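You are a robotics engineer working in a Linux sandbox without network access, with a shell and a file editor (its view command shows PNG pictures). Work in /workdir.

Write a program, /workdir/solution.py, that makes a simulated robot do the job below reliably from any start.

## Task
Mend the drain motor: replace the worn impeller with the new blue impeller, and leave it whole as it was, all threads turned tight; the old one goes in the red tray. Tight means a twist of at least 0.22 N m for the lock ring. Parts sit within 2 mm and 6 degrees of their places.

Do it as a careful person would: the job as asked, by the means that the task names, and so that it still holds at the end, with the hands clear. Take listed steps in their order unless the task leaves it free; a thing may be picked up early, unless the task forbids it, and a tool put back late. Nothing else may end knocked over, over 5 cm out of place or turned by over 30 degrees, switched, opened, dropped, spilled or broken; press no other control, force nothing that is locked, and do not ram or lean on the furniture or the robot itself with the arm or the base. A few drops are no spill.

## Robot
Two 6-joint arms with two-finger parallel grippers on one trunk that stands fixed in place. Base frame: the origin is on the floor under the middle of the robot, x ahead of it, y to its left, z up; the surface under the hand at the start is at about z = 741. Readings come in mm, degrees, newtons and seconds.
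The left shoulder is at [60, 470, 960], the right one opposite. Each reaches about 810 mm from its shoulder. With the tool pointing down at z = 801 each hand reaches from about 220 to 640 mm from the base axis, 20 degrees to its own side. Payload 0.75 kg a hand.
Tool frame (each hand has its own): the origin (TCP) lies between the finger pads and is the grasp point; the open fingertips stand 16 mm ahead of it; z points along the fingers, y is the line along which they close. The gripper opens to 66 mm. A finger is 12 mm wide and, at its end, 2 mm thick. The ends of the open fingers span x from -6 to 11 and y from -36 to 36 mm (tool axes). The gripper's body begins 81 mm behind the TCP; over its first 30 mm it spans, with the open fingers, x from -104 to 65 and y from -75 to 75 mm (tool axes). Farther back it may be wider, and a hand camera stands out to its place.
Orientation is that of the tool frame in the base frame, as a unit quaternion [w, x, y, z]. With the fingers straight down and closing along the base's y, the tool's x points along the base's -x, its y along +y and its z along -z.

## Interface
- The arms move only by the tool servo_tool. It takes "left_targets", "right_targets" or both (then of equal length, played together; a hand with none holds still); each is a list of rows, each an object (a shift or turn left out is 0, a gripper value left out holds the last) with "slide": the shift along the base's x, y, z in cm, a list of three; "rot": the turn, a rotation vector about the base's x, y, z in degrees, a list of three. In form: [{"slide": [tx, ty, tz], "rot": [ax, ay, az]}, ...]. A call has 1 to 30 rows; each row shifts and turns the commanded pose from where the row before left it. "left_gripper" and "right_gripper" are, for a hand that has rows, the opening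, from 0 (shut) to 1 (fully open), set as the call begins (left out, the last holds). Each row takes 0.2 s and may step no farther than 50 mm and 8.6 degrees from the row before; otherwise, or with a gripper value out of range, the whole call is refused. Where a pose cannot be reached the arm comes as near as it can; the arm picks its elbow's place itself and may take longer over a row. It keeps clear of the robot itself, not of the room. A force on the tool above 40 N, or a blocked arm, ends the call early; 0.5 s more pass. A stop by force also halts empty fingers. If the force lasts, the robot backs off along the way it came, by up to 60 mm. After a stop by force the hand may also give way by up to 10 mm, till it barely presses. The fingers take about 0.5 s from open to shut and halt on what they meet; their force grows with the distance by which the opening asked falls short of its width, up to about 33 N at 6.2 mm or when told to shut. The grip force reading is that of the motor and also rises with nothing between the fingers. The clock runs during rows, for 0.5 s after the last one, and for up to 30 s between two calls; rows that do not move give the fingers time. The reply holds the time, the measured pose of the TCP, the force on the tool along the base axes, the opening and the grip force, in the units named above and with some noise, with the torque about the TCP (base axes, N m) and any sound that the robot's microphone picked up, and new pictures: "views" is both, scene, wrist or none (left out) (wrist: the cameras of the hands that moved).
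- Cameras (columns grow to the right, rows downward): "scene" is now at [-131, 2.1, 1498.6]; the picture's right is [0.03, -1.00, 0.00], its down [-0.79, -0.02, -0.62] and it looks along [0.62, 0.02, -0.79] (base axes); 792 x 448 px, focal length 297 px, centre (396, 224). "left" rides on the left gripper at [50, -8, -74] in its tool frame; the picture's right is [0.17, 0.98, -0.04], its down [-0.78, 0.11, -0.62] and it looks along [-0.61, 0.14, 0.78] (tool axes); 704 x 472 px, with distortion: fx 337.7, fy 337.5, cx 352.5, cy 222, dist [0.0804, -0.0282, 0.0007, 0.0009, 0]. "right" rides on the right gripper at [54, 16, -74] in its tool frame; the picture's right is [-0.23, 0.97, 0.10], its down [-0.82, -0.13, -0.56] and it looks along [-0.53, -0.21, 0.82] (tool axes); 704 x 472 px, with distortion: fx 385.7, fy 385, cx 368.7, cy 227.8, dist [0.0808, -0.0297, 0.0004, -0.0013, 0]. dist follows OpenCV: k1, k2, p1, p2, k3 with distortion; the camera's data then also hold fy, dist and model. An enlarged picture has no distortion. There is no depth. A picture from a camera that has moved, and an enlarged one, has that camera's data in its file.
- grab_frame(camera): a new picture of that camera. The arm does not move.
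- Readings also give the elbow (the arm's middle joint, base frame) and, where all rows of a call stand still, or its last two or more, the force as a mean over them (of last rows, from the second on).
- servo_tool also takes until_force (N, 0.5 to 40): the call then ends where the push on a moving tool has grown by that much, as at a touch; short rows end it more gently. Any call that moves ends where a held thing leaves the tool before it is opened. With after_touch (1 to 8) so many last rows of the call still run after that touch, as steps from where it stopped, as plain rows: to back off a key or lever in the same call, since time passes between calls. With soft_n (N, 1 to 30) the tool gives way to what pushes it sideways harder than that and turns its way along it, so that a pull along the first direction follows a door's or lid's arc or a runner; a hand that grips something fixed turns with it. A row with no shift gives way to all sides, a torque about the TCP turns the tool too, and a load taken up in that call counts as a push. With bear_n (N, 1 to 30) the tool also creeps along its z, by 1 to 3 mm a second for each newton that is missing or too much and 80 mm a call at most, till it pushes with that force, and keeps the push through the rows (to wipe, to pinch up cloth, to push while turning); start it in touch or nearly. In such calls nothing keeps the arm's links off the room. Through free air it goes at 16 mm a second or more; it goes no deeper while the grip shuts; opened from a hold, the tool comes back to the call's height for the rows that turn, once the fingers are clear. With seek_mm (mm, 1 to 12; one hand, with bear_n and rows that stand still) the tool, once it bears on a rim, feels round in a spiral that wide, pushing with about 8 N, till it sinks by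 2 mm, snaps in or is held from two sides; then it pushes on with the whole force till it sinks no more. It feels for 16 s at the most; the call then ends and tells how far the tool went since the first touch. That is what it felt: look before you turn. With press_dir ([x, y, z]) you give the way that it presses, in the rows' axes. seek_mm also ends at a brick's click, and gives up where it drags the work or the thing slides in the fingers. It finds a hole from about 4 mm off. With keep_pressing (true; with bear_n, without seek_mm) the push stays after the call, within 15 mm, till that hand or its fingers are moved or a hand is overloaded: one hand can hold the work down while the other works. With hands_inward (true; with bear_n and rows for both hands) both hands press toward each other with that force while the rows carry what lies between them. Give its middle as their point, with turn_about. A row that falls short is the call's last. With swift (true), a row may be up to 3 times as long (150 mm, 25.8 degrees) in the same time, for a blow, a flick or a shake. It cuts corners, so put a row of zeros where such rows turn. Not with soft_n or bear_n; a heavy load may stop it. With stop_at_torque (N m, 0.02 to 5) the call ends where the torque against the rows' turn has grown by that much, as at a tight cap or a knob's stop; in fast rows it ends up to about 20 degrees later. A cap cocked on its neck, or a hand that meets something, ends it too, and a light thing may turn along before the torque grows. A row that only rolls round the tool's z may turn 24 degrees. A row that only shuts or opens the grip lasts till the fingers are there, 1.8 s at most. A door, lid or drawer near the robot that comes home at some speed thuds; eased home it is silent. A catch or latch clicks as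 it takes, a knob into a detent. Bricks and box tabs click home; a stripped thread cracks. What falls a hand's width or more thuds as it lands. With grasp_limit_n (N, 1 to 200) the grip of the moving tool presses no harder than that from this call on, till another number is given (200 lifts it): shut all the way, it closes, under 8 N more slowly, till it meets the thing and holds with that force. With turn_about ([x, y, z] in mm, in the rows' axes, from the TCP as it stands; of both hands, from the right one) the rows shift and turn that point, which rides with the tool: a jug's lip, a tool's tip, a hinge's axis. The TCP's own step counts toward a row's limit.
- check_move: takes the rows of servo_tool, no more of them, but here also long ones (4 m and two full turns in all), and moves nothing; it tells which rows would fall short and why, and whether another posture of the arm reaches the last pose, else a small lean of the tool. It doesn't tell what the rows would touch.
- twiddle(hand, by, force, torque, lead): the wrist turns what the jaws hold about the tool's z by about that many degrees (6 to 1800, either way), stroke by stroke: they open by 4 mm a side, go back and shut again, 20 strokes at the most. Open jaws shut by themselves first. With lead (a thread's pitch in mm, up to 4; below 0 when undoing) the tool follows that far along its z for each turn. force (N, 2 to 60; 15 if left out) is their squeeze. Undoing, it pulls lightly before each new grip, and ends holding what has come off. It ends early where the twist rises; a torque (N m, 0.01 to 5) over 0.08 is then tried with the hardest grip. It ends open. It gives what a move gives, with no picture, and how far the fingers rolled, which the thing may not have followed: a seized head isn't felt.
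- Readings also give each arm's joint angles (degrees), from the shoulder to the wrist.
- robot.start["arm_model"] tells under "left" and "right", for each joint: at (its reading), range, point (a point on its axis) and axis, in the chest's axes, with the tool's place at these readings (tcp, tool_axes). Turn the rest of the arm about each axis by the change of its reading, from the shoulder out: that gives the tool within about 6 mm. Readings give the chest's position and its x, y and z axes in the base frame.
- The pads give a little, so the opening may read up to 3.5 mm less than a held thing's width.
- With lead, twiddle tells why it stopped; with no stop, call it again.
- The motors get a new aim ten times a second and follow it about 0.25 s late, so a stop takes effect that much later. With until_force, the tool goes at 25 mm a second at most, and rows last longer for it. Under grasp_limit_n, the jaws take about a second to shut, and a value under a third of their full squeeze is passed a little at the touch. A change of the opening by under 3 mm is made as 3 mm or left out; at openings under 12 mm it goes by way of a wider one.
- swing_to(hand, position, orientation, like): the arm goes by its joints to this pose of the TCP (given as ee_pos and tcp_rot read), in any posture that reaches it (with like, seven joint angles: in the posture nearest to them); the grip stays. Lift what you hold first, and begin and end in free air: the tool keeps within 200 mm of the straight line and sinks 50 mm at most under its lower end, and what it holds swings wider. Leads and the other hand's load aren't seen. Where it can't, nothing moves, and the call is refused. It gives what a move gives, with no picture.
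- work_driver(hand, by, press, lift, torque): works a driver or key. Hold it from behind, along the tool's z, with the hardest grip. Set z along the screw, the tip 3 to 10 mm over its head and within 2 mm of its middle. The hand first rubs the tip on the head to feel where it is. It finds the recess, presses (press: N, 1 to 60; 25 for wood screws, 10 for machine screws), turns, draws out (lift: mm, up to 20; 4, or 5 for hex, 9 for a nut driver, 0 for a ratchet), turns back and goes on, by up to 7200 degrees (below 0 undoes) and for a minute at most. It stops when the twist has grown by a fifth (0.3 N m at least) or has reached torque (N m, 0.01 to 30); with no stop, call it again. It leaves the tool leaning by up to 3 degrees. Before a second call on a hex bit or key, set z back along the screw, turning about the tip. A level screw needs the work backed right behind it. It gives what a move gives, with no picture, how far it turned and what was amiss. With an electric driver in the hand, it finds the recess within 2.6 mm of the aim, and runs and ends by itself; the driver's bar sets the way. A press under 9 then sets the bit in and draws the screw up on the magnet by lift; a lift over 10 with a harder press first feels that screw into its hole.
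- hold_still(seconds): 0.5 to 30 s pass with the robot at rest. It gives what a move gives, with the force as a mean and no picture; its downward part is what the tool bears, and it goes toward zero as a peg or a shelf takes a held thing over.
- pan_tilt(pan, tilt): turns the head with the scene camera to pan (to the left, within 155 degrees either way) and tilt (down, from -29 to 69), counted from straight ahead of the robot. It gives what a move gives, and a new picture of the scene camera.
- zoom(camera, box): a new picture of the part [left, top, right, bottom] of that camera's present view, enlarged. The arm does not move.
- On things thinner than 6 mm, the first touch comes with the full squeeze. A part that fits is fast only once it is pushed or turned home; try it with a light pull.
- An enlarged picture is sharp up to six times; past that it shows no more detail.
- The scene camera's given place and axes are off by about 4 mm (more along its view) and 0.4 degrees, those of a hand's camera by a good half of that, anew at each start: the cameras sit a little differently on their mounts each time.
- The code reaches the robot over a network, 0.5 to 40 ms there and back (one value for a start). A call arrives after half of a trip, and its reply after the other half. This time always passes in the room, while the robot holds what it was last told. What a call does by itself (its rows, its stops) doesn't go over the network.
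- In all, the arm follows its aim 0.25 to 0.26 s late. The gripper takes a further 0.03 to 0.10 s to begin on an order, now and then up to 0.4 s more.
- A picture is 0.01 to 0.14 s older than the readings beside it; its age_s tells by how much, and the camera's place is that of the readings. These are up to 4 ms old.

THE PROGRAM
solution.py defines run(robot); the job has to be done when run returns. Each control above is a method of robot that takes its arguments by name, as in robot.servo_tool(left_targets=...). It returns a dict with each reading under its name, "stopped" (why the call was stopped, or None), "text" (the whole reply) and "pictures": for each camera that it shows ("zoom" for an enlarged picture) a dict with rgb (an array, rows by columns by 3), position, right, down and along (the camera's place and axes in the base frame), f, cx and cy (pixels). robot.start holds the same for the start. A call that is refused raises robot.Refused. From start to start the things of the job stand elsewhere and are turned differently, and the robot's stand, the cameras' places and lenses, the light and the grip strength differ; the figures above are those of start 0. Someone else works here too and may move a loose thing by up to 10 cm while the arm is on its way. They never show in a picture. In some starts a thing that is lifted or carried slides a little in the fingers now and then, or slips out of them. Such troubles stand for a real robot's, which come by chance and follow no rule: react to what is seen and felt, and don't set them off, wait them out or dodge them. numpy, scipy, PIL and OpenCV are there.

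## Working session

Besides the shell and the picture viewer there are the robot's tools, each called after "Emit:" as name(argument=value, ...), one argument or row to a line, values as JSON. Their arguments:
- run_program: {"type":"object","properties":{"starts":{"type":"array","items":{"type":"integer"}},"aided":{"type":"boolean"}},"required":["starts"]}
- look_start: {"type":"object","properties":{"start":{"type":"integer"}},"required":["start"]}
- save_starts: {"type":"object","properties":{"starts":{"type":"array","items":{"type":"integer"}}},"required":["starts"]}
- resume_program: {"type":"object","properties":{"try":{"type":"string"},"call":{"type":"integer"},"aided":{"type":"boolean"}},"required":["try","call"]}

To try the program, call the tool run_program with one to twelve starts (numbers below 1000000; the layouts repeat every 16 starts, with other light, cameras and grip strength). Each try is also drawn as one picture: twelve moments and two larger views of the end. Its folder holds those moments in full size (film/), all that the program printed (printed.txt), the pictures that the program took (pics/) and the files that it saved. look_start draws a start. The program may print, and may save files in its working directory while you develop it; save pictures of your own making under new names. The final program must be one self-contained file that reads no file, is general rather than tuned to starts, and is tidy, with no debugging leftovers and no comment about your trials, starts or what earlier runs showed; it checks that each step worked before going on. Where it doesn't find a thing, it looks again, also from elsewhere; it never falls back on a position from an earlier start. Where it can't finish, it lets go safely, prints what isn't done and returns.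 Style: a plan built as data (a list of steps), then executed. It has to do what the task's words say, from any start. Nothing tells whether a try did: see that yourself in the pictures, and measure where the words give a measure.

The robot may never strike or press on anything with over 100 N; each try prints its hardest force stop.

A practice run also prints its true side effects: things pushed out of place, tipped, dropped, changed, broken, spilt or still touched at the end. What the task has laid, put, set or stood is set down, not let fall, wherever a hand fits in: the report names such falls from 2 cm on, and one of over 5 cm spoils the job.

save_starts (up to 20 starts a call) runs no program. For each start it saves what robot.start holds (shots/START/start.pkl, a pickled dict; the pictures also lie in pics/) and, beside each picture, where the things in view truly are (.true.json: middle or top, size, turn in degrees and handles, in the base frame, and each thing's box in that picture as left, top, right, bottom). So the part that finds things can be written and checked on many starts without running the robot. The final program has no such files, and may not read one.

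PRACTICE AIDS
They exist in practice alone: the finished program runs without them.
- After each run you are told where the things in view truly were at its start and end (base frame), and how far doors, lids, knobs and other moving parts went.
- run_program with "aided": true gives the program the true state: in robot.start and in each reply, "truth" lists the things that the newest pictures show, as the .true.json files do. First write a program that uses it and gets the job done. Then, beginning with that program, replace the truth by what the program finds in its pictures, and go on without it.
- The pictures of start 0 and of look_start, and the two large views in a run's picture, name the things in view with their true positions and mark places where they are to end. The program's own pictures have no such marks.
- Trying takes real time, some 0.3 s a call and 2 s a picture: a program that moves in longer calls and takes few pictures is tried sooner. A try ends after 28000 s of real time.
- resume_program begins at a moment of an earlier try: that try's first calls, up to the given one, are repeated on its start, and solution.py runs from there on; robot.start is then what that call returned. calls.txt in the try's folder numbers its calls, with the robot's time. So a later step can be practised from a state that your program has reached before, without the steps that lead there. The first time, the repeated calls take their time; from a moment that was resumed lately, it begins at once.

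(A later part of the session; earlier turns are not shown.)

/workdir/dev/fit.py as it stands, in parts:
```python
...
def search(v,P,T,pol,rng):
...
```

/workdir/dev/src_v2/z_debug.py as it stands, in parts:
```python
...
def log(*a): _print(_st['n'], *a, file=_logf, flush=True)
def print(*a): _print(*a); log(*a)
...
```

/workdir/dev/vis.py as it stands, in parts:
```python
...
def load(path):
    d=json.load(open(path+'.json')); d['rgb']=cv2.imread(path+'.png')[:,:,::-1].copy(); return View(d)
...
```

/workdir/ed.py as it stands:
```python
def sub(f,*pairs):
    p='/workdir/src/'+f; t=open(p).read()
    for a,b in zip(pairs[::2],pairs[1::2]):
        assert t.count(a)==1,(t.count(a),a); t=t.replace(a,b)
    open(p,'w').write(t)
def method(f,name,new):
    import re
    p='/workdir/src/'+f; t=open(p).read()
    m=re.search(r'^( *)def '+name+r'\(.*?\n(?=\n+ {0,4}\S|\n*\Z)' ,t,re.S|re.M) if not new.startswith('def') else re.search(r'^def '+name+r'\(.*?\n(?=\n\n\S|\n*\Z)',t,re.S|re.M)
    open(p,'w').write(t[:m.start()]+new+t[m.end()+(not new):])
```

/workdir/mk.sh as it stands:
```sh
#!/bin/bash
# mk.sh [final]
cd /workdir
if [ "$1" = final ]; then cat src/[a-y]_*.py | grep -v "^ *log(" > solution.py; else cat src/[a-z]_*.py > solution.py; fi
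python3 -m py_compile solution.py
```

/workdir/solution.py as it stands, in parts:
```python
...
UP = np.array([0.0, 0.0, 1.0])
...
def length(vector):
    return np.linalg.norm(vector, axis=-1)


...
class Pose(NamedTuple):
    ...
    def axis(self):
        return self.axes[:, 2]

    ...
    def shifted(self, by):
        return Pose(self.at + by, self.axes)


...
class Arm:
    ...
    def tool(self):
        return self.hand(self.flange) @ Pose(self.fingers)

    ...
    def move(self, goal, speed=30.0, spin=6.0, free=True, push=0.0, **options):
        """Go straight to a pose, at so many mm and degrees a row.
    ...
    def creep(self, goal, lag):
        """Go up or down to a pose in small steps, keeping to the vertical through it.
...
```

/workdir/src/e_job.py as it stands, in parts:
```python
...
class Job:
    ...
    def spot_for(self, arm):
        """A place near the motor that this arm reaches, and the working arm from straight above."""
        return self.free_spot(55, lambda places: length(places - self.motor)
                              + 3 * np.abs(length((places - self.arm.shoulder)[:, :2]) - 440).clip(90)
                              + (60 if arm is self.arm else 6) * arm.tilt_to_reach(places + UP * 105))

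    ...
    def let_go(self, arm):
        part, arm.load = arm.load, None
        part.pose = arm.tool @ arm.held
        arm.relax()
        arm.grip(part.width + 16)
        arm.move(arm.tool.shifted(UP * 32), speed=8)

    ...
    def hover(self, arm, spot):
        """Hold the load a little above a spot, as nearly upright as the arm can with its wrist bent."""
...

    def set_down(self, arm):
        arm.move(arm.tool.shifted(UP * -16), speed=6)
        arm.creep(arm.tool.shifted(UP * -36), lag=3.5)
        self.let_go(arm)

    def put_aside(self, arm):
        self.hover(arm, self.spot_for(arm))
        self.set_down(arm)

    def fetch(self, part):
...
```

```bash
cd /workdir; for r in 066_start160010 066_start34 066_start6; do echo == $r; sed -n '/STEP unscrew/,/STEP lift/p' runs/$r/log.txt | grep -E "RING h|TW" | cut -c1-130 | tr '\n' ';'; echo; done; echo; sed -n '/STEP unscrew/,/STEP lift/p' runs/066_start160010/log.txt | awk '/RING height/{n++} n>=5' | grep -vE "fit |trim" | head -90 | cut -c1-170
```

```text
== 066_start160010
35   RING height 62.0;40   TW 14 -141.5 -0.11 19.8;42   TW 288 132.2 -0.17 9.8;49   RING height 63.7;54   TW 288 149.7 -0.09 13.1;61   RING height 65.3;67   TW 288 138.1 -0.09 13.6;74   RING height 66.9;87   TW 288 155.9 -0.12 14.5;93   RING height 68.5;107   TW 9 -134.6 -0.14 9.9;109   TW 288 144.1 -0.08 12.9;
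== 066_start34
35   RING height 62.4;41   TW 14 -124.5 -0.16 17.9;43   TW 288 149.4 -0.1 12.5;50   RING height 64.2;56   TW 288 137.6 -0.14 16.3;62   RING height 65.7;70   TW 288 157.4 -0.13 14.5;76   RING height 66.9;84   TW 288 145.6 -0.12 13.8;90   RING height 71.3;95   TW 9 -145.3 -0.15 12.5;97   TW 288 132.9 -0.12 14.1;
== 066_start6
35   RING height 62.4;42   TW 14 -142.1 -0.15 18.4;44   TW 288 132.2 -0.11 12.3;51   RING height 64.0;56   TW 288 149.9 -0.12 12.0;62   RING height 65.8;69   TW 288 137.8 -0.09 10.3;75   RING height 67.1;81   TW 9 -153.2 -0.14 10.6;83   TW 288 125.9 -0.13 11.6;89   RING height 69.0;95   TW 9 -134.4 -0.08 11.2;97   TW 288 144.1 -0.07 12.1;

93   RING height 68.5
94     J move dq [  11   19  168    1 -171] lag [  29  -48 -242    5  230  -21] sag [   8 -171 -205   -1  137] dp [ -2.   -1.2 -10.6]
94   move close_on l [441.8  64.2 855.8] at [442.6  62.9 855.4] F 1 w 65.5
101     J move dq [  -1  197   -1    9 -174] lag [  -7  -97 -154   13  170   -4] sag [   7 -155 -233   -1  152] dp [  2.2  -0.2 -19.1]
101   move close_on l [441.8  64.2 835.8] at [443.7  61.9 835.1] F 0 w 65.5
106     J grip dq [ 0  0  1 -7  1] lag [   7 -172 -153    4  171    0] sag [   6 -174 -210    0  156] dp [-0.1  0.3 -0. ]
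107     J move dq [ 0  0  0  4 -2] lag [   4   16 -141    5  177   35] sag [   6 -174 -210    0  156] dp [ 0.2 -0.4 -0.1]
107   move turn_ring l [442.4  63.6 838.2] at [442.3  63.5 838.1] F 10 w 55.0
107   TW 9 -134.6 -0.14 9.9
108      TRUE lock ring [446.0, 67.0, 825.0] 114.0 1
109     J move dq [  2 -30  59  13 -78] lag [ -20  -19 -103  -23  177   63] sag [   6 -174 -210    0  156] dp [ 0.5  1.6 -0. ]
109   move turn_ring l [444.   65.6 839.7] at [443.8  64.2 838. ] F 13 w 55.0
109   TW 288 144.1 -0.08 12.9
110      TRUE lock ring [447.0, 66.0, 829.0] -97.0 0
110     J move dq [ -3 -63  23  -2 -25] lag [ -17 -219 -287  -13  228    0] sag [   6 -174 -210    0  156] dp [1.1 0.4 5. ]
110   move pull_off l [443.8  64.2 841. ] at [444.9  63.7 843.1] F -2 w 55.0
111      TRUE pump cover [447.0, 66.0, 832.0] -97.0 0
111      TRUE lock ring [446.0, 66.0, 830.0] -97.0 0
111     J move dq [  1  11 -30  -1  68] lag [  -3  -69 -279   -6  201  -24] sag [   6 -174 -210    0  156] dp [-1.2 -0.1  0.4]
111   move pull_off l [443.8  64.2 844. ] at [444.   64.5 843.5] F 0 w 55.0
112      TRUE lock ring [447.0, 65.0, 832.0] -97.0 0
112     J move dq [ -2   1 -50  12  27] lag [   4 -131 -253  -10  215    7] sag [   6 -174 -210    0  156] dp [ 1.3 -0.2  2.4]
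112   move pull_off l [443.8  64.2 847. ] at [444.7  63.4 845.9] F 0 w 55.0
113      TRUE lock ring [448.0, 64.0, 837.0] -97.0 0
113     J move dq [ -1   1 -90   9  78] lag [  17 -290 -184  -25  178    0] sag [   6 -174 -210    0  156] dp [ 1.4 -0.2  4.5]
113   move pull_off l [443.8  64.3 850. ] at [445.6  62.3 850.4] F -2 w 55.0
114      TRUE lock ring [446.0, 66.0, 876.0] -97.0 0
114     J move dq [  -4 -270 -258    0  533] lag [  32 -200 -336  -22  234  -24] sag [   6 -174 -210    0  156] dp [-3.2  0.5 39.6]
114   move pull_off l [443.8  64.2 888.7] at [443.8  64.9 890. ] F -3 w 55.0
115   held [ 1.5  0.1 21.4] [-0.4 -0.4  0. ]
115   HOVER slant 0 lean 0 left 0 [34.2 34.7 83.7 -0.4 61.6 -1. ]
116      TRUE lock ring [447.0, 65.0, 884.0] -97.0 0
116     J move dq [   1   -3 -140    0  131] lag [  30 -240 -239  -20  159  -22] sag [   9 -142 -248   -2  167] dp [ 1.1 -0.1  7.7]
116   move rise l [443.8  64.9 896.5] at [444.5  64.  897.7] F -3 w 55.0
117      TRUE lock ring [447.0, 65.0, 891.0] -97.0 0
118      TRUE lock ring [465.0, 197.0, 896.0] 130.0 1
118     J move dq [-1229 -1662  2888   -20 -1170] lag [ -44 -195  -13   12    1  -56] sag [   9 -151 -226   -2  163] dp [-79.2 104.3   3.5]
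118   move travel l [463.4 197.1 896.5] at [465.7 193.3 908.7] F -1 w 55.0
119      TRUE lock ring [465.0, 199.0, 791.0] 130.0 0
119     J move dq [  -24   852   662    32 -1468] lag [-33 -38 -49  -6  40  -8] sag [   0 -131 -186    1  148] dp [  -1.1    0.9 -104.5]
119   move travel l [463.4 197.1 799.1] at [465.3 194.7 804.2] F 1 w 55.0
120      TRUE lock ring [463.0, 201.0, 776.0] 130.0 1
120     J move dq [ -3 182   2 -23 -79] lag [-29 -59 -52  17 -30 -20] sag [  -1 -123 -152    0  136] dp [ -2.6   1.  -15.7]
120   move set_down l [465.3 194.7 788.2] at [463.7 197.  788.5] F 0 w 55.0
121      TRUE lock ring [462.0, 202.0, 774.0] 130.0 2
121     J move dq [ 0 22 -2  0 27] lag [-30 -44 -53  15   1  -8] sag [   0 -131 -138    2  121] dp [-1.4 -0.1 -1.8]
121   move set_down l [463.7 197.  785.5] at [462.5 197.8 786.7] F 1 w 55.0
122      TRUE lock ring [463.0, 203.0, 772.0] 130.0 2
122     J move dq [-19  34  -7   0 -26] lag [-11 -43 -47  12  -7  31] sag [   0 -131 -138    2  121] dp [ 0.4  1.7 -2.6]
122   move set_down l [463.8 196.9 782.5] at [463.8 198.9 784.1] F 2 w 55.0
123      TRUE lock ring [462.0, 202.0, 770.0] 131.0 2
123     J move dq [ 15  14   3  21 -19] lag [ 32 -23 -52 -12 -23  31] sag [   0 -131 -138    2  121] dp [ 0.  -2.  -1.4]
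123   move set_down l [463.8 196.8 779.5] at [462.7 197.3 782.8] F 2 w 55.0
124      TRUE lock ring [464.0, 200.0, 769.0] 131.0 1
124     J move dq [  2  15  -2  -2 -67] lag [ 31   5 -98 -21  17  16] sag [   0 -131 -138    2  121] dp [ 2.  -0.2 -1.2]
124   move set_down l [464.5 196.6 776.5] at [464.3 196.  781.5] F 2 w 55.0
125      TRUE lock ring [463.0, 201.0, 772.0] 131.0 2
125     J relax dq [  0  -3 -63   1 133] lag [  -1 -127  -75    1  -11    0] sag [   0 -131 -138    2  121] dp [-0.5 -0.1  3.1]
126      TRUE lock ring [464.0, 201.0, 758.0] 131.0 0
126     J grip dq [ 0  1 -4 -1 14] lag [  -1 -129  -70    3  -25   -1] sag [   0 -131 -138    2  121] dp [-0.2  0.1  0.1]
127     J move dq [  -3 -327 -221   -6  579] lag [   2 -208  -73   11   11   -8] sag [   0 -131 -138    2  121] dp [ 2.3  0.5 38.2]
127   move let_go l [463.6 196.4 816.7] at [465.9 195.6 822.9] F -3 w 65.9
127 STEP lift off the pump cover and set it aside
```

```bash
cd /workdir && cat > dev/fall.py <<'EOF'
#!/usr/bin/env python3
import glob,re,sys,numpy as np
out=[]
for f in sorted(sum((glob.glob(f'runs/{p}*/log.txt') for p in sys.argv[1:]),[])):
    z={};state=None;n=0
    for l in open(f):
        m=re.search(r"TRUE (.*?) \[([-\d.]+), ([-\d.]+), ([-\d.]+)\] (\S+) (\S+)",l)
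        if m: z[m[1]]=(float(m[4]),m[6])
        if 'move set_down' in l: state='down'; n+=1; side=l.split()[3]
        elif state=='down' and 'J relax' in l: before=dict(z); state='open'
        elif state=='open' and 'move let_go' in l:
            k=max(before,key=lambda k:before[k][0]-z[k][0])
            out.append((before[k][0]-z[k][0],f.split('/')[1],l.split()[0],k,side,n,before[k][1],z[k][1])); state=None; n=0
d=np.array([o[0] for o in out]); print(len(d),np.bincount(d.astype(int).clip(0,30)))
for o in sorted(out,reverse=True)[:25]:
    if o[0]>=5: print(*o)
EOF
chmod +x dev/fall.py; dev/fall.py 033 034 035 036 037 038 039 040 041 042 043 066
```

```text
226 [124  46  11   6   4  12   3   8   3   0   1   0   2   2   1   0   0   1
   0   0   0   0   0   0   0   0   0   0   0   0   2]
34.0 033_start6 160 lock ring l 3 0 0
32.0 033_start7 204 blue impeller l 3 13 0
17.0 040_start42 569 blue impeller r 5 1 0
14.0 066_start160010 127 lock ring l 5 2 0
13.0 040_start42 741 blue impeller r 8 21 0
13.0 040_start37 152 pump cover l 3 1 0
12.0 040_start42 812 blue impeller r 5 1 0
12.0 040_start42 408 blue impeller r 8 21 0
10.0 042_start49 137 pump cover l 4 1 0
8.0 040_start37 216 blue impeller r 6 2 0
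8.0 040_start37 185 worn impeller l 5 13 0
8.0 038_start19 188 worn impeller l 4 33 0
7.0 042_start51 206 worn impeller l 5 29 0
7.0 040_start41 231 blue impeller r 11 26 0
7.0 040_start39 205 blue impeller l 7 38 0
7.0 040_start35 161 worn impeller l 7 34 0
7.0 038_start21 166 worn impeller l 3 12 0
7.0 036_start7 207 blue impeller l 7 39 0
7.0 035_start13 124 lock ring l 7 1 0
7.0 033_start8 177 worn impeller l 4 11 0
6.0 041_start44 215 worn impeller l 5 24 0
6.0 040_start41 195 worn impeller l 7 20 0
6.0 037_start15 186 worn impeller l 8 27 0
5.0 042_start58 257 blue impeller r 7 20 0
5.0 042_start58 125 lock ring l 9 0 0
```

```bash
cd /workdir && cat > /tmp/e4.py <<'EOF'
from ed import *
sub('e_job.py',
'''    def set_down(self, arm):
        arm.move(arm.tool.shifted(UP * -16), speed=6)
        arm.creep(arm.tool.shifted(UP * -36), lag=3.5)
        self.let_go(arm)
''',
'''    def set_down(self, arm, spot):
        """Lower the load till it is borne; more firmly if friction halts the hand while the load is still up."""
        arm.move(arm.tool.shifted(UP * -16), speed=6)
        bottom = arm.tool.shifted(UP * -36)
        arm.creep(bottom, lag=3.5)
        placed = arm.tool @ arm.held
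        log('  DOWN', round((placed.at - spot)[2] - arm.load.radius * length(placed.axis[:2]), 1))
        if (placed.at - spot)[2] > 3 + arm.load.radius * length(placed.axis[:2]):
            arm.creep(bottom, lag=8)
        self.let_go(arm)
''',
'''        self.hover(arm, self.spot_for(arm))
        self.set_down(arm)
''',
'''        spot = self.spot_for(arm)
        self.hover(arm, spot)
        self.set_down(arm, spot)
''',
'''                self.set_down(arm)
''', '''                self.set_down(arm, floor)
''')
EOF
PYTHONPATH=. python3 /tmp/e4.py && ./mk.sh && grep -n "set_down" solution.py
```

```text
1046:    def set_down(self, arm, spot):
1060:        self.set_down(arm, spot)
1285:                self.set_down(arm, floor)
```

Emit:
run_program(
  starts=[42,37,49,160010],
  aided=true,
)

```text
start 42: the program ran to its end; ended at 1103 s after 659 calls; force stops 0; side effects: none; picture: runs/067_start42/film.png
truly, at the start (base frame, mm): drain motor middle [446.0, 67.0, 785.0], turned -96.0 degrees; blue impeller middle [554.0, -214.0, 766.0], turned 103.0 degrees; pump cover middle [446.0, 67.0, 832.0], turned -96.0 degrees; lock ring middle [446.0, 67.0, 818.0], turned -96.0 degrees; scrap top [385.0, -178.0, 753.0], turned 63.0 degrees; red tray middle [385.0, -178.0, 760.0], turned 63.0 degrees; drain motor parts board middle [485.0, -6.0, 749.0], turned -103.0 degrees
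truly, at the end (base frame, mm): drain motor middle [442.0, 65.0, 785.0], turned -98.0 degrees; blue impeller middle [442.0, 65.0, 817.0], turned 142.0 degrees; pump cover middle [442.0, 65.0, 832.0], turned -96.0 degrees; lock ring middle [442.0, 65.0, 818.0], turned 17.0 degrees; worn impeller middle [390.0, -169.0, 770.0], turned -113.0 degrees; scrap top [385.0, -177.0, 753.0], turned 63.0 degrees; red tray middle [385.0, -177.0, 760.0], turned 63.0 degrees
The drain motor is mended.

start 37: the program ran to its end; ended at 1110 s after 652 calls; force stops 0; side effects: none; picture: runs/067_start37/film.png
truly, at the start (base frame, mm): drain motor middle [437.0, 121.0, 782.0], turned -148.0 degrees; blue impeller middle [566.0, -77.0, 763.0], turned -19.0 degrees; pump cover middle [437.0, 121.0, 831.0], turned -148.0 degrees; lock ring middle [437.0, 121.0, 816.0], turned -148.0 degrees; worn impeller middle [437.0, 121.0, 815.0], turned -148.0 degrees; scrap top [401.0, -61.0, 750.0], turned 164.0 degrees; red tray middle [401.0, -61.0, 757.0], turned 164.0 degrees; drain motor parts board middle [472.0, 149.0, 746.0], turned -95.0 degrees; drain motor leaflet middle [767.0, 138.0, 868.0], turned -88.0 degrees
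truly, at the end (base frame, mm): drain motor middle [436.0, 123.0, 782.0], turned -146.0 degrees; blue impeller middle [436.0, 123.0, 815.0], turned 19.0 degrees; pump cover middle [436.0, 123.0, 831.0], turned -146.0 degrees; lock ring middle [436.0, 123.0, 816.0], turned -130.0 degrees; worn impeller middle [403.0, -55.0, 767.0], turned -162.0 degrees; scrap top [401.0, -61.0, 750.0], turned 164.0 degrees; drain motor parts board middle [472.0, 150.0, 746.0], turned -95.0 degrees
truly, parts that move: brown carton left bottom flap turns from 90 (shut) to 0 (open) degrees: 0 at the start, 0 to 0 on the way, 0 at the end
The drain motor is mended.

start 49: the program ran to its end; ended at 1147 s after 684 calls; force stops 0; side effects: none; picture: runs/067_start49/film.png
truly, at the start (base frame, mm): drain motor middle [389.0, 30.0, 798.0], turned -96.0 degrees; blue impeller middle [538.0, -71.0, 780.0], turned -11.0 degrees; pump cover middle [389.0, 30.0, 845.0], turned -96.0 degrees; lock ring middle [389.0, 30.0, 831.0], turned -96.0 degrees; scrap top [378.0, -160.0, 768.0], turned -104.0 degrees; red tray middle [378.0, -160.0, 775.0], turned -104.0 degrees; drain motor parts board middle [440.0, 49.0, 763.0], turned -106.0 degrees
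truly, at the end (base frame, mm): drain motor middle [385.0, 35.0, 798.0], turned -97.0 degrees; blue impeller middle [385.0, 34.0, 829.0], turned 17.0 degrees; pump cover middle [384.0, 34.0, 845.0], turned -98.0 degrees; lock ring middle [385.0, 35.0, 831.0], turned -84.0 degrees; worn impeller middle [384.0, -155.0, 784.0], turned -105.0 degrees; scrap top [377.0, -159.0, 768.0], turned -104.0 degrees; red tray middle [377.0, -159.0, 775.0], turned -104.0 degrees
Trouble in 'lay the worn impeller in the red tray': the worn impeller does not come off
The drain motor is mended.

start 160010: the program ran to its end; ended at 1188 s after 740 calls; force stops 1, the hardest at 40 N; side effects: none; picture: runs/067_start160010/film.png
truly, at the start (base frame, mm): drain motor middle [446.0, 67.0, 785.0], turned -96.0 degrees; blue impeller middle [554.0, -214.0, 766.0], turned 103.0 degrees; pump cover middle [446.0, 67.0, 832.0], turned -96.0 degrees; lock ring middle [446.0, 67.0, 818.0], turned -96.0 degrees; scrap top [385.0, -178.0, 753.0], turned 63.0 degrees; drain motor parts board middle [485.0, -6.0, 749.0], turned -103.0 degrees; red tray middle [385.0, -178.0, 760.0], turned 63.0 degrees
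truly, at the end (base frame, mm): drain motor middle [443.0, 68.0, 785.0], turned -95.0 degrees; blue impeller middle [444.0, 68.0, 817.0], turned 141.0 degrees; pump cover middle [443.0, 69.0, 832.0], turned -95.0 degrees; lock ring middle [443.0, 68.0, 818.0], turned 19.0 degrees; worn impeller middle [389.0, -174.0, 770.0], turned -110.0 degrees; scrap top [385.0, -177.0, 753.0], turned 63.0 degrees; red tray middle [385.0, -177.0, 760.0], turned 63.0 degrees
Trouble in 'put the lock ring back': the left arm stopped in row 3 (left hand): the force on the tool passed its limit at 40 N (the readings are from after the stop); the commanded pose is now the measured one
The drain motor is mended.
```

```bash
cd /workdir && dev/fall.py 067; grep -H "DOWN" runs/067*/log.txt | sed 's#runs/067_##; s#/log.txt##' | tr -s ' ' | tr '\n' ';'; echo; grep -n -B32 -A12 "Trouble" runs/067_start160010/log.txt | grep -v " J " | cut -c1-170; echo; grep -B75 "Trouble" runs/067_start49/log.txt | grep -v " J " | cut -c1-150
```

```text
19 [15  2  1  1]
start160010:125 DOWN -0.6;start160010:158 DOWN -0.5;start160010:200 DOWN 0.8;start160010:235 DOWN -5.1;start160010:266 DOWN 0.2;start160010:420 DOWN -2.4;start37:116 DOWN -0.4;start37:145 DOWN -0.8;start37:178 DOWN 0.2;start37:224 DOWN -4.1;start42:121 DOWN 2.5;start42:154 DOWN -2.0;start42:201 DOWN 0.7;start42:239 DOWN -11.2;start42:276 DOWN -0.4;start49:113 DOWN 2.8;start49:147 DOWN 2.0;start49:220 DOWN -5.5;start49:258 DOWN 7.8;
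830-392      TRUE lock ring [446.0, 65.0, 837.0] 118.0 0
831-392   fit 65 LOOSE_RING 0.62 [444.1  61.7 828.9] d [-0.1 -0.3 -0.1] tilt [0.1 0.4]
832-392   fit 66 LOOSE_RING 0.42 [444.   61.7 828.9] d [-0.2 -0.3 -0.1] tilt [0.2 0.3]
833-392   held [ 1.3  0.  18.9] [ 0.1 -0.   0. ]
834-392   fit 67 COVERED_MOTOR 0.71 [443.7  63.1 748.8] d [-0.6  0.4  0.2] tilt [-0. -0.]
835-393      TRUE lock ring [445.0, 66.0, 835.0] 118.0 0
837-393   move engage l [444.5  62.1 845.9] at [444.1  61.8 845.4] F -2 w 54.6
839-395      TRUE lock ring [446.0, 66.0, 836.0] 119.0 0
842-397      TRUE lock ring [446.0, 67.0, 836.0] 118.0 0
844-398      TRUE lock ring [445.0, 67.0, 837.0] 118.0 0
846-398   trim 5 [-0.4 -0.3  4.5] [-0.3 -0.1  5.9]
847-399      TRUE lock ring [444.0, 67.0, 832.0] 119.0 0
849-399   move engage l [444.5  62.1 843.8] at [443.1  62.2 842.3] F 1 w 54.6
850-400      TRUE pump cover [445.0, 67.0, 832.0] -95.0 0
851-400      TRUE lock ring [444.0, 67.0, 829.0] 119.0 1
853-400   move engage l [444.5  62.1 840.8] at [443.   62.6 839.6] F 1 w 54.6
854-401      TRUE lock ring [446.0, 66.0, 827.0] 119.0 0
856-401   move engage l [444.5  62.1 837.8] at [444.4  61.2 837.2] F 0 w 54.6
857-402   TEXT stopped in row 3 (left hand): the force on the tool passed its limit at 40 N (the readings are from after the stop); the commanded pose is now the measured
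858-402      TRUE drain motor [446.0, 65.0, 785.0] -96.0 0
859-402      TRUE blue impeller [446.0, 65.0, 817.0] 141.0 0
860-402      TRUE pump cover [446.0, 66.0, 832.0] -97.0 0
861-402      TRUE lock ring [446.0, 67.0, 828.0] 117.0 1
862:402 Trouble in 'put the lock ring back': the left arm stopped in row 3 (left hand): the force on the tool passed its limit at 40 N (the readings are from after the st
863-402 STEP free the hands and look again
864-403      TRUE lock ring [449.0, 64.0, 833.0] 117.0 2
866-404      TRUE pump cover [447.0, 64.0, 834.0] -95.0 3
867-404      TRUE lock ring [453.0, 59.0, 849.0] 117.0 4
869-404   move pull_off l [447.1  60.4 844.4] at [451.5  55.4 857.9] F -4 w 54.6
870-405      TRUE pump cover [446.0, 65.0, 832.0] -95.0 0
871-405      TRUE lock ring [454.0, 58.0, 894.0] 117.0 4
873-405   move pull_off l [447.1  60.4 885.7] at [452.1  54.9 902.4] F -3 w 54.6

142   move set_down l [499.9 171.1 804.1] at [499.9 170.9 804.5] F 2 w 21.4
143      TRUE pump cover [498.0, 169.0, 788.0] -78.0 0
143   move set_down l [499.9 171.1 801.1] at [499.2 171.1 800.4] F 2 w 21.4
144      TRUE pump cover [497.0, 169.0, 785.0] -78.0 0
144   move set_down l [499.9 171.1 798.1] at [498.7 171.7 797.1] F 2 w 21.4
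145      TRUE pump cover [499.0, 168.0, 784.0] -78.0 0
145   move set_down l [499.9 171.1 795.1] at [500.7 170.7 796.3] F 1 w 21.4
146   move set_down l [499.8 171.1 792.1] at [500.5 170.3 795.4] F 4 w 21.4
147   move set_down l [499.4 171.7 789.1] at [500.6 170.4 795.3] F 9 w 21.4
147   DOWN 2.0
150   move let_go l [500.6 170.1 827.3] at [500.7 170.6 825.3] F -3 w 38.2
150 STEP lay the worn impeller in the red tray
151   move rise l [500.7 170.6 908.4] at [500.4 171.  909. ] F -3 w 38.2
153   move stand_aside l [ 330.   441.7 1000. ] at [ 329.4  438.6 1003.5] F 1 w 38.2
155   move travel r [390.   34.2 904.5] at [389.   34.4 900.8] F -1 w 66.0
156   move travel r [390.   34.2 871.4] at [387.9  32.4 868.1] F 1 w 66.0
157   fit 34 Fingers 0.79 [386.4  33.5 871.9] d [-1.5  1.1  3.8] tilt [-144.6   94.5]
157   fit 35 OPEN_MOTOR 0.79 [383.8  29.5 765. ] d [-6.2 -4.6  6.5] tilt [0.9 2.1]
158   move close_on r [387.4  29.5 869. ] at [385.2  29.6 868. ] F 0 w 28.0
159   trim 1 [-2.1  0.2 19. ] [-0.7  0.9 19. ]
160   move close_on r [387.4  29.5 849. ] at [387.4  29.2 849. ] F -1 w 28.0
160   trim 0 [ 0.1 -0.3  0.1] [ 0.1 -0.3  0.1]
162   move pull_off r [387.5  29.5 852.1] at [387.4  29.4 849.1] F -3 w 11.0
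163      TRUE drain motor [389.0, 30.0, 798.0] -96.0 0
163      TRUE worn impeller [388.0, 30.0, 832.0] -96.0 1
163   move pull_off r [387.5  29.5 855.1] at [387.3  29.  851.9] F -4 w 11.0
164      TRUE worn impeller [389.0, 30.0, 832.0] -96.0 1
164   move pull_off r [387.6  29.9 858.1] at [387.3  28.9 851.8] F 1 w 11.0
165      TRUE worn impeller [388.0, 30.0, 838.0] -96.0 1
165   move pull_off r [387.7  30.3 861.1] at [387.2  28.7 857.5] F -4 w 11.0
166      TRUE worn impeller [389.0, 31.0, 841.0] -97.0 1
166   move pull_off r [387.9  30.4 864.1] at [387.4  29.8 860.9] F 2 w 11.0
167      TRUE worn impeller [388.0, 31.0, 842.0] -96.0 2
167   move pull_off r [388.   30.2 867.1] at [387.1  29.3 861.4] F -5 w 11.0
168      TRUE worn impeller [388.0, 30.0, 842.0] -97.0 2
168   move pull_off r [388.2  30.3 870.1] at [386.9  29.1 861.9] F -6 w 11.0
169   move pull_off r [388.6  30.6 873.1] at [386.8  28.9 861.8] F -1 w 11.0
170      TRUE worn impeller [388.0, 30.0, 843.0] -97.0 2
170   move pull_off r [389.   31.  876.1] at [386.9  29.  862.5] F -4 w 11.0
171      TRUE worn impeller [388.0, 30.0, 845.0] -96.0 2
171   move pull_off r [389.5  31.3 879.1] at [386.9  28.9 864.7] F -7 w 11.0
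172      TRUE worn impeller [389.0, 31.0, 836.0] -97.0 3
172   move pull_off r [387.5  29.5 849.1] at [387.9  29.8 855.8] F 5 w 11.0
174      TRUE drain motor [389.0, 31.0, 798.0] -96.0 0
175   move let_go r [388.2  30.6 887.9] at [388.3  29.2 877.8] F -1 w 28.0
175 Trouble in 'lay the worn impeller in the red tray': the worn impeller does not come off
```

```bash
cd /workdir && ./mk.sh final && cp solution.py dev/final_v3.py && rm -rf dev/src_v3 && cp -r src dev/src_v3 && awk 'length>120' solution.py | wc -l; grep -nE "log\(|truth|open\(|pickle|import " solution.py; diff dev/final_v2.py solution.py
```

```text
0
7:from contextlib import suppress
8:from dataclasses import dataclass, replace
9:from typing import Callable, NamedTuple
11:import cv2
12:import numpy as np
13:from scipy import ndimage
14:from scipy.optimize import least_squares
15:from scipy.spatial.transform import Rotation
420:        redness = np.log(red / np.maximum(green, blue))
437:        colours = np.log(self.colours(0))
1043c1043,1044
<     def set_down(self, arm):
---
>     def set_down(self, arm, spot):
>         """Lower the load till it is borne; more firmly if friction halts the hand while the load is still up."""
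1045c1046,1050
<         arm.creep(arm.tool.shifted(UP * -36), lag=3.5)
---
>         bottom = arm.tool.shifted(UP * -36)
>         arm.creep(bottom, lag=3.5)
>         placed = arm.tool @ arm.held
>         if (placed.at - spot)[2] > 3 + arm.load.radius * length(placed.axis[:2]):
>             arm.creep(bottom, lag=8)
1049,1050c1054,1056
<         self.hover(arm, self.spot_for(arm))
<         self.set_down(arm)
---
>         spot = self.spot_for(arm)
>         self.hover(arm, spot)
>         self.set_down(arm, spot)
1066c1072,1073
<         ring.pose = Pose(np.r_[self.motor[:2], ring.pose.at[2]], turn(UP * heading(ring.pose.axes[:, 0])))
---
>         height = np.clip((ring.pose.at[2] - self.level) / self.scale, RING_DOWN, ring.entry)
>         ring.pose = Pose(self.over_motor(height), turn(UP * heading(ring.pose.axes[:, 0])))
1070c1077
<         guess = Pose(np.r_[self.motor[:2], ring.pose.at[2]], ring.pose.axes)
---
>         guess = Pose(self.over_motor(height), ring.pose.axes)
1085,1086c1092,1094
<     def break_loose(self, start):
<         for by, push in ((14, 14), (26, 24)):
---
>     def break_loose(self, start, tight):
>         """Get the ring turning: bear down on it if it is tight, and ease it back if it binds higher up."""
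>         for by, push in ((14, 14), (26, 24)) if tight else ((9, 6), (14, 6), (18, 14)):
1089a1098,1099
>             if not tight:
>                 self.turn_ring(start, -13, push)
1110,1111c1120,1121
<             if stroke == 0 or height < 1:
<                 self.break_loose(start)
---
>             if stroke == 0 or not 1 < height < 5:
>                 self.break_loose(start, tight=height < 4)
1115c1125
<             elif self.pull_off(arm):
---
>             elif self.pull_off(arm, firmer=3 * max(stroke - 4, 0)):
1148c1158
<     def pull_off(self, arm):
---
>     def pull_off(self, arm, firmer=0):
1153c1163
<         if arm.creep(free, lag=6 if part is self.ring else 28) and not arm.heavy:
---
>         if arm.creep(free, lag=6 + firmer if part is self.ring else 28) and not arm.heavy:
1263c1273
<                 self.set_down(arm)
---
>                 self.set_down(arm, floor)
1320d1329
<                 part.pose = Pose(self.over_motor(part.seat) if self.on_motor(last) else np.r_[last[:2], self.level])
1321a1331,1332
>                 stayed = part.fitted or self.on_motor(last)
>                 part.pose = Pose(self.over_motor(part.seat) if stayed else np.r_[last[:2], self.level])
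```

Emit:
run_program(
  starts=[480000,112001,736002,256003,912004,64005,528006,816007,352008,688009,432010,976011],
)

```text
start 480000: the program ran to its end; ended at 1001 s after 603 calls; force stops 0; side effects: none; picture: runs/068_start480000/film.png
truly, at the start (base frame, mm): drain motor middle [390.0, 101.0, 786.0], turned -80.0 degrees; blue impeller middle [516.0, -56.0, 768.0], turned -17.0 degrees; pump cover middle [390.0, 101.0, 833.0], turned -80.0 degrees; lock ring middle [390.0, 101.0, 819.0], turned -80.0 degrees; worn impeller middle [390.0, 101.0, 818.0], turned -80.0 degrees; scrap top [388.0, -94.0, 755.0], turned -19.0 degrees; red tray middle [388.0, -94.0, 762.0], turned -19.0 degrees; drain motor parts board middle [381.0, 61.0, 751.0], turned -93.0 degrees; drain motor leaflet middle [705.0, 67.0, 873.0], turned -92.0 degrees
truly, at the end (base frame, mm): drain motor middle [386.0, 100.0, 786.0], turned -79.0 degrees; blue impeller middle [386.0, 99.0, 818.0], turned 18.0 degrees; pump cover middle [386.0, 100.0, 833.0], turned -75.0 degrees; lock ring middle [386.0, 100.0, 819.0], turned -129.0 degrees; worn impeller middle [395.0, -97.0, 772.0], turned -91.0 degrees; scrap top [388.0, -93.0, 755.0], turned -19.0 degrees; red tray middle [388.0, -93.0, 762.0], turned -19.0 degrees
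The drain motor is mended.

start 112001: the program ran to its end; ended at 1083 s after 631 calls; force stops 0; side effects: none; picture: runs/068_start112001/film.png
truly, at the start (base frame, mm): drain motor middle [389.0, 30.0, 798.0], turned -96.0 degrees; blue impeller middle [538.0, -71.0, 780.0], turned -11.0 degrees; pump cover middle [389.0, 30.0, 845.0], turned -96.0 degrees; lock ring middle [389.0, 30.0, 831.0], turned -96.0 degrees; worn impeller middle [389.0, 30.0, 829.0], turned -96.0 degrees; scrap top [378.0, -159.0, 768.0], turned -104.0 degrees; red tray middle [378.0, -159.0, 775.0], turned -104.0 degrees; drain motor parts board middle [440.0, 49.0, 763.0], turned -106.0 degrees
truly, at the end (base frame, mm): drain motor middle [387.0, 31.0, 798.0], turned -95.0 degrees; blue impeller middle [387.0, 31.0, 829.0], turned 9.0 degrees; pump cover middle [386.0, 32.0, 845.0], turned -96.0 degrees; lock ring middle [387.0, 31.0, 831.0], turned -80.0 degrees; worn impeller middle [385.0, -158.0, 784.0], turned -109.0 degrees; scrap top [378.0, -159.0, 768.0], turned -104.0 degrees; red tray middle [378.0, -159.0, 775.0], turned -104.0 degrees
The drain motor is mended.

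start 736002: the program ran to its end; ended at 973 s after 584 calls; force stops 0; side effects: none; picture: runs/068_start736002/film.png
truly, at the start (base frame, mm): drain motor middle [365.0, 91.0, 785.0], turned -53.0 degrees; blue impeller middle [516.0, 51.0, 767.0], turned 129.0 degrees; pump cover middle [365.0, 91.0, 832.0], turned -53.0 degrees; lock ring middle [365.0, 91.0, 818.0], turned -53.0 degrees; scrap top [405.0, -123.0, 754.0], turned 115.0 degrees; red tray middle [405.0, -123.0, 761.0], turned 115.0 degrees; drain motor parts board middle [389.0, 92.0, 750.0], turned -83.0 degrees; drain motor leaflet middle [708.0, 47.0, 873.0], turned -84.0 degrees
truly, at the end (base frame, mm): drain motor middle [363.0, 88.0, 785.0], turned -52.0 degrees; blue impeller middle [363.0, 88.0, 817.0], turned 115.0 degrees; pump cover middle [363.0, 88.0, 832.0], turned -62.0 degrees; lock ring middle [363.0, 88.0, 818.0], turned -106.0 degrees; worn impeller middle [411.0, -118.0, 771.0], turned -72.0 degrees; scrap top [405.0, -123.0, 754.0], turned 115.0 degrees; red tray middle [405.0, -123.0, 761.0], turned 115.0 degrees; drain motor parts board middle [389.0, 92.0, 750.0], turned -83.0 degrees
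The drain motor is mended.

start 256003: the program ran to its end; ended at 1037 s after 619 calls; force stops 0; side effects: none; picture: runs/068_start256003/film.png
truly, at the start (base frame, mm): drain motor middle [429.0, 96.0, 786.0], turned -88.0 degrees; blue impeller middle [542.0, -87.0, 764.0], turned -101.0 degrees; pump cover middle [429.0, 96.0, 834.0], turned -88.0 degrees; lock ring middle [429.0, 96.0, 820.0], turned -88.0 degrees; worn impeller middle [429.0, 96.0, 818.0], turned -88.0 degrees; scrap top [346.0, -164.0, 756.0], turned 89.0 degrees; red tray middle [346.0, -164.0, 763.0], turned 89.0 degrees; drain motor parts board middle [387.0, 29.0, 751.0], turned -91.0 degrees; drain motor leaflet middle [692.0, 108.0, 874.0], turned -87.0 degrees
truly, at the end (base frame, mm): drain motor middle [427.0, 98.0, 786.0], turned -90.0 degrees; blue impeller middle [427.0, 98.0, 818.0], turned -39.0 degrees; pump cover middle [427.0, 98.0, 834.0], turned -92.0 degrees; lock ring middle [427.0, 98.0, 820.0], turned 94.0 degrees; worn impeller middle [348.0, -171.0, 772.0], turned -97.0 degrees; scrap top [346.0, -164.0, 756.0], turned 89.0 degrees; red tray middle [346.0, -164.0, 763.0], turned 89.0 degrees
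The drain motor is mended.

start 912004: the program ran to its end; ended at 888 s after 543 calls; force stops 0; side effects: none; picture: runs/068_start912004/film.png
truly, at the start (base frame, mm): drain motor middle [397.0, 197.0, 799.0], turned -76.0 degrees; blue impeller middle [576.0, -1.0, 781.0], turned 150.0 degrees; pump cover middle [397.0, 197.0, 845.0], turned -76.0 degrees; lock ring middle [397.0, 197.0, 831.0], turned -76.0 degrees; worn impeller middle [397.0, 197.0, 830.0], turned -76.0 degrees; scrap top [433.0, -13.0, 769.0], turned -174.0 degrees; red tray middle [433.0, -13.0, 776.0], turned -174.0 degrees; drain motor parts board middle [444.0, 189.0, 765.0], turned -86.0 degrees; drain motor leaflet middle [743.0, 105.0, 887.0], turned -95.0 degrees
truly, at the end (base frame, mm): drain motor middle [394.0, 200.0, 799.0], turned -81.0 degrees; blue impeller middle [394.0, 200.0, 830.0], turned 149.0 degrees; pump cover middle [394.0, 200.0, 845.0], turned -81.0 degrees; lock ring middle [394.0, 200.0, 831.0], turned -10.0 degrees; worn impeller middle [437.0, -12.0, 785.0], turned -84.0 degrees; scrap top [433.0, -13.0, 769.0], turned -174.0 degrees; drain motor parts board middle [444.0, 189.0, 765.0], turned -86.0 degrees
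The drain motor is mended.

start 64005: the program ran to its end; ended at 1068 s after 642 calls; force stops 0; side effects: none; picture: runs/068_start64005/film.png
truly, at the start (base frame, mm): drain motor middle [437.0, 121.0, 782.0], turned -148.0 degrees; blue impeller middle [566.0, -77.0, 763.0], turned -19.0 degrees; pump cover middle [437.0, 121.0, 831.0], turned -148.0 degrees; lock ring middle [437.0, 121.0, 816.0], turned -148.0 degrees; worn impeller middle [437.0, 121.0, 815.0], turned -148.0 degrees; scrap top [401.0, -61.0, 750.0], turned 164.0 degrees; red tray middle [401.0, -61.0, 757.0], turned 164.0 degrees; drain motor parts board middle [472.0, 149.0, 746.0], turned -95.0 degrees
truly, at the end (base frame, mm): drain motor middle [434.0, 124.0, 782.0], turned -147.0 degrees; blue impeller middle [434.0, 124.0, 815.0], turned 17.0 degrees; pump cover middle [434.0, 124.0, 831.0], turned -147.0 degrees; lock ring middle [434.0, 124.0, 816.0], turned -119.0 degrees; worn impeller middle [401.0, -51.0, 767.0], turned -161.0 degrees; scrap top [401.0, -60.0, 750.0], turned 164.0 degrees; drain motor parts board middle [472.0, 150.0, 746.0], turned -95.0 degrees
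truly, parts that move: brown carton left bottom flap turns from 90 (shut) to 0 (open) degrees: 0 at the start, 0 to 0 on the way, 0 at the end
The drain motor is mended.

start 528006: the program ran to its end; ended at 967 s after 579 calls; force stops 0; side effects: none; picture: runs/068_start528006/film.png
truly, at the start (base frame, mm): drain motor middle [419.0, 71.0, 788.0], turned -95.0 degrees; blue impeller middle [504.0, -54.0, 770.0], turned 156.0 degrees; pump cover middle [419.0, 71.0, 835.0], turned -95.0 degrees; lock ring middle [419.0, 71.0, 821.0], turned -95.0 degrees; worn impeller middle [419.0, 71.0, 820.0], turned -95.0 degrees; scrap top [411.0, -136.0, 757.0], turned 121.0 degrees; red tray middle [411.0, -136.0, 764.0], turned 121.0 degrees; drain motor parts board middle [359.0, 65.0, 753.0], turned -84.0 degrees; drain motor leaflet middle [685.0, -42.0, 875.0], turned -83.0 degrees
truly, at the end (base frame, mm): drain motor middle [411.0, 67.0, 788.0], turned -93.0 degrees; blue impeller middle [411.0, 67.0, 820.0], turned -168.0 degrees; pump cover middle [411.0, 68.0, 835.0], turned -97.0 degrees; lock ring middle [411.0, 67.0, 823.0], turned -8.0 degrees; worn impeller middle [411.0, -135.0, 774.0], turned -112.0 degrees; scrap top [411.0, -136.0, 757.0], turned 121.0 degrees; red tray middle [411.0, -136.0, 764.0], turned 121.0 degrees
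Trouble in 'lift off the pump cover and set it aside': the left arm stopped in row 8 (left hand): the held thing left the tool; the commanded pose is now the measured one
The drain motor is mended.

start 816007: the program ran to its end; ended at 992 s after 591 calls; force stops 0; side effects: none; picture: runs/068_start816007/film.png
truly, at the start (base frame, mm): drain motor middle [408.0, 80.0, 788.0], turned -73.0 degrees; blue impeller middle [558.0, 50.0, 766.0], turned -22.0 degrees; pump cover middle [408.0, 80.0, 835.0], turned -73.0 degrees; lock ring middle [408.0, 80.0, 821.0], turned -73.0 degrees; scrap top [366.0, -63.0, 758.0], turned -10.0 degrees; red tray middle [366.0, -63.0, 765.0], turned -10.0 degrees; drain motor parts board middle [412.0, 116.0, 753.0], turned -99.0 degrees; drain motor leaflet middle [724.0, 63.0, 876.0], turned -106.0 degrees
truly, at the end (base frame, mm): drain motor middle [406.0, 80.0, 788.0], turned -74.0 degrees; blue impeller middle [406.0, 79.0, 820.0], turned -32.0 degrees; pump cover middle [406.0, 80.0, 835.0], turned -71.0 degrees; lock ring middle [406.0, 80.0, 821.0], turned 103.0 degrees; worn impeller middle [364.0, -63.0, 774.0], turned -85.0 degrees; scrap top [365.0, -63.0, 758.0], turned -10.0 degrees; drain motor parts board middle [412.0, 116.0, 753.0], turned -99.0 degrees
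The drain motor is mended.

start 352008: the program ran to its end; ended at 962 s after 589 calls; force stops 0; side effects: none; picture: runs/068_start352008/film.png
truly, at the start (base frame, mm): drain motor middle [398.0, 170.0, 787.0], turned -47.0 degrees; blue impeller middle [538.0, -63.0, 765.0], turned -11.0 degrees; pump cover middle [398.0, 170.0, 832.0], turned -47.0 degrees; lock ring middle [398.0, 170.0, 819.0], turned -47.0 degrees; worn impeller middle [398.0, 170.0, 817.0], turned -47.0 degrees; scrap top [362.0, -70.0, 757.0], turned -178.0 degrees; red tray middle [362.0, -70.0, 764.0], turned -178.0 degrees; drain motor parts board middle [400.0, 90.0, 753.0], turned -96.0 degrees; drain motor leaflet middle [721.0, 5.0, 876.0], turned -97.0 degrees
truly, at the end (base frame, mm): drain motor middle [395.0, 169.0, 787.0], turned -47.0 degrees; blue impeller middle [395.0, 169.0, 817.0], turned 5.0 degrees; pump cover middle [394.0, 169.0, 832.0], turned -50.0 degrees; lock ring middle [395.0, 169.0, 819.0], turned 176.0 degrees; worn impeller middle [364.0, -67.0, 773.0], turned -68.0 degrees; scrap top [362.0, -70.0, 757.0], turned -178.0 degrees; drain motor parts board middle [400.0, 90.0, 753.0], turned -96.0 degrees; red tray middle [362.0, -70.0, 764.0], turned -178.0 degrees
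The drain motor is mended.

start 688009: the program ran to its end; ended at 1011 s after 612 calls; force stops 0; side effects: none; picture: runs/068_start688009/film.png
truly, at the start (base frame, mm): drain motor middle [325.0, 179.0, 796.0], turned -81.0 degrees; blue impeller middle [562.0, -14.0, 773.0], turned 10.0 degrees; pump cover middle [325.0, 179.0, 843.0], turned -81.0 degrees; lock ring middle [325.0, 179.0, 829.0], turned -81.0 degrees; worn impeller middle [325.0, 179.0, 827.0], turned -81.0 degrees; scrap top [447.0, -59.0, 765.0], turned -113.0 degrees; red tray middle [447.0, -59.0, 772.0], turned -113.0 degrees; drain motor parts board middle [358.0, 152.0, 761.0], turned -76.0 degrees; drain motor leaflet middle [669.0, 161.0, 883.0], turned -73.0 degrees
truly, at the end (base frame, mm): drain motor middle [323.0, 179.0, 796.0], turned -83.0 degrees; blue impeller middle [323.0, 179.0, 827.0], turned 8.0 degrees; pump cover middle [323.0, 179.0, 843.0], turned -83.0 degrees; lock ring middle [323.0, 179.0, 829.0], turned -126.0 degrees; worn impeller middle [447.0, -54.0, 781.0], turned -81.0 degrees; scrap top [447.0, -60.0, 765.0], turned -113.0 degrees; drain motor parts board middle [358.0, 152.0, 761.0], turned -76.0 degrees
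The drain motor is mended.

start 432010: the program ran to its end; ended at 1122 s after 676 calls; force stops 0; side effects: none; picture: runs/068_start432010/film.png
truly, at the start (base frame, mm): drain motor middle [446.0, 67.0, 785.0], turned -96.0 degrees; blue impeller middle [554.0, -214.0, 766.0], turned 103.0 degrees; pump cover middle [446.0, 67.0, 832.0], turned -96.0 degrees; lock ring middle [446.0, 67.0, 818.0], turned -96.0 degrees; scrap top [385.0, -178.0, 753.0], turned 63.0 degrees; red tray middle [385.0, -178.0, 760.0], turned 63.0 degrees; drain motor parts board middle [485.0, -6.0, 749.0], turned -103.0 degrees; drain motor leaflet middle [752.0, -134.0, 871.0], turned -104.0 degrees
truly, at the end (base frame, mm): drain motor middle [443.0, 67.0, 785.0], turned -95.0 degrees; blue impeller middle [444.0, 67.0, 817.0], turned 143.0 degrees; pump cover middle [443.0, 67.0, 832.0], turned -95.0 degrees; lock ring middle [443.0, 67.0, 818.0], turned 17.0 degrees; worn impeller middle [389.0, -183.0, 770.0], turned -111.0 degrees; scrap top [385.0, -177.0, 753.0], turned 63.0 degrees; red tray middle [385.0, -177.0, 760.0], turned 63.0 degrees
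The drain motor is mended.

start 976011: the program ran to its end; ended at 1303 s after 801 calls; force stops 0; side effects: none; picture: runs/068_start976011/film.png
truly, at the start (base frame, mm): drain motor middle [352.0, 206.0, 801.0], turned -127.0 degrees; blue impeller middle [500.0, -27.0, 782.0], turned -162.0 degrees; pump cover middle [352.0, 206.0, 850.0], turned -127.0 degrees; lock ring middle [352.0, 206.0, 835.0], turned -127.0 degrees; worn impeller middle [352.0, 206.0, 834.0], turned -127.0 degrees; scrap top [369.0, -29.0, 769.0], turned 126.0 degrees; red tray middle [369.0, -29.0, 776.0], turned 126.0 degrees; drain motor parts board middle [393.0, 175.0, 764.0], turned -82.0 degrees
truly, at the end (base frame, mm): drain motor middle [349.0, 208.0, 801.0], turned -125.0 degrees; blue impeller middle [349.0, 208.0, 834.0], turned -122.0 degrees; pump cover middle [349.0, 208.0, 850.0], turned -118.0 degrees; lock ring middle [349.0, 208.0, 835.0], turned -143.0 degrees; worn impeller middle [368.0, -31.0, 786.0], turned -142.0 degrees; scrap top [369.0, -29.0, 769.0], turned 126.0 degrees; drain motor parts board middle [392.0, 175.0, 764.0], turned -82.0 degrees
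Trouble in 'put the pump cover back': the motor is not seen where it should be
Trouble in 'put the pump cover back': the motor is not seen where it should be
Trouble in 'put the pump cover back': the motor is not seen where it should be
Trouble in 'put the pump cover back': the motor is not seen where it should be
The drain motor is mended.
```

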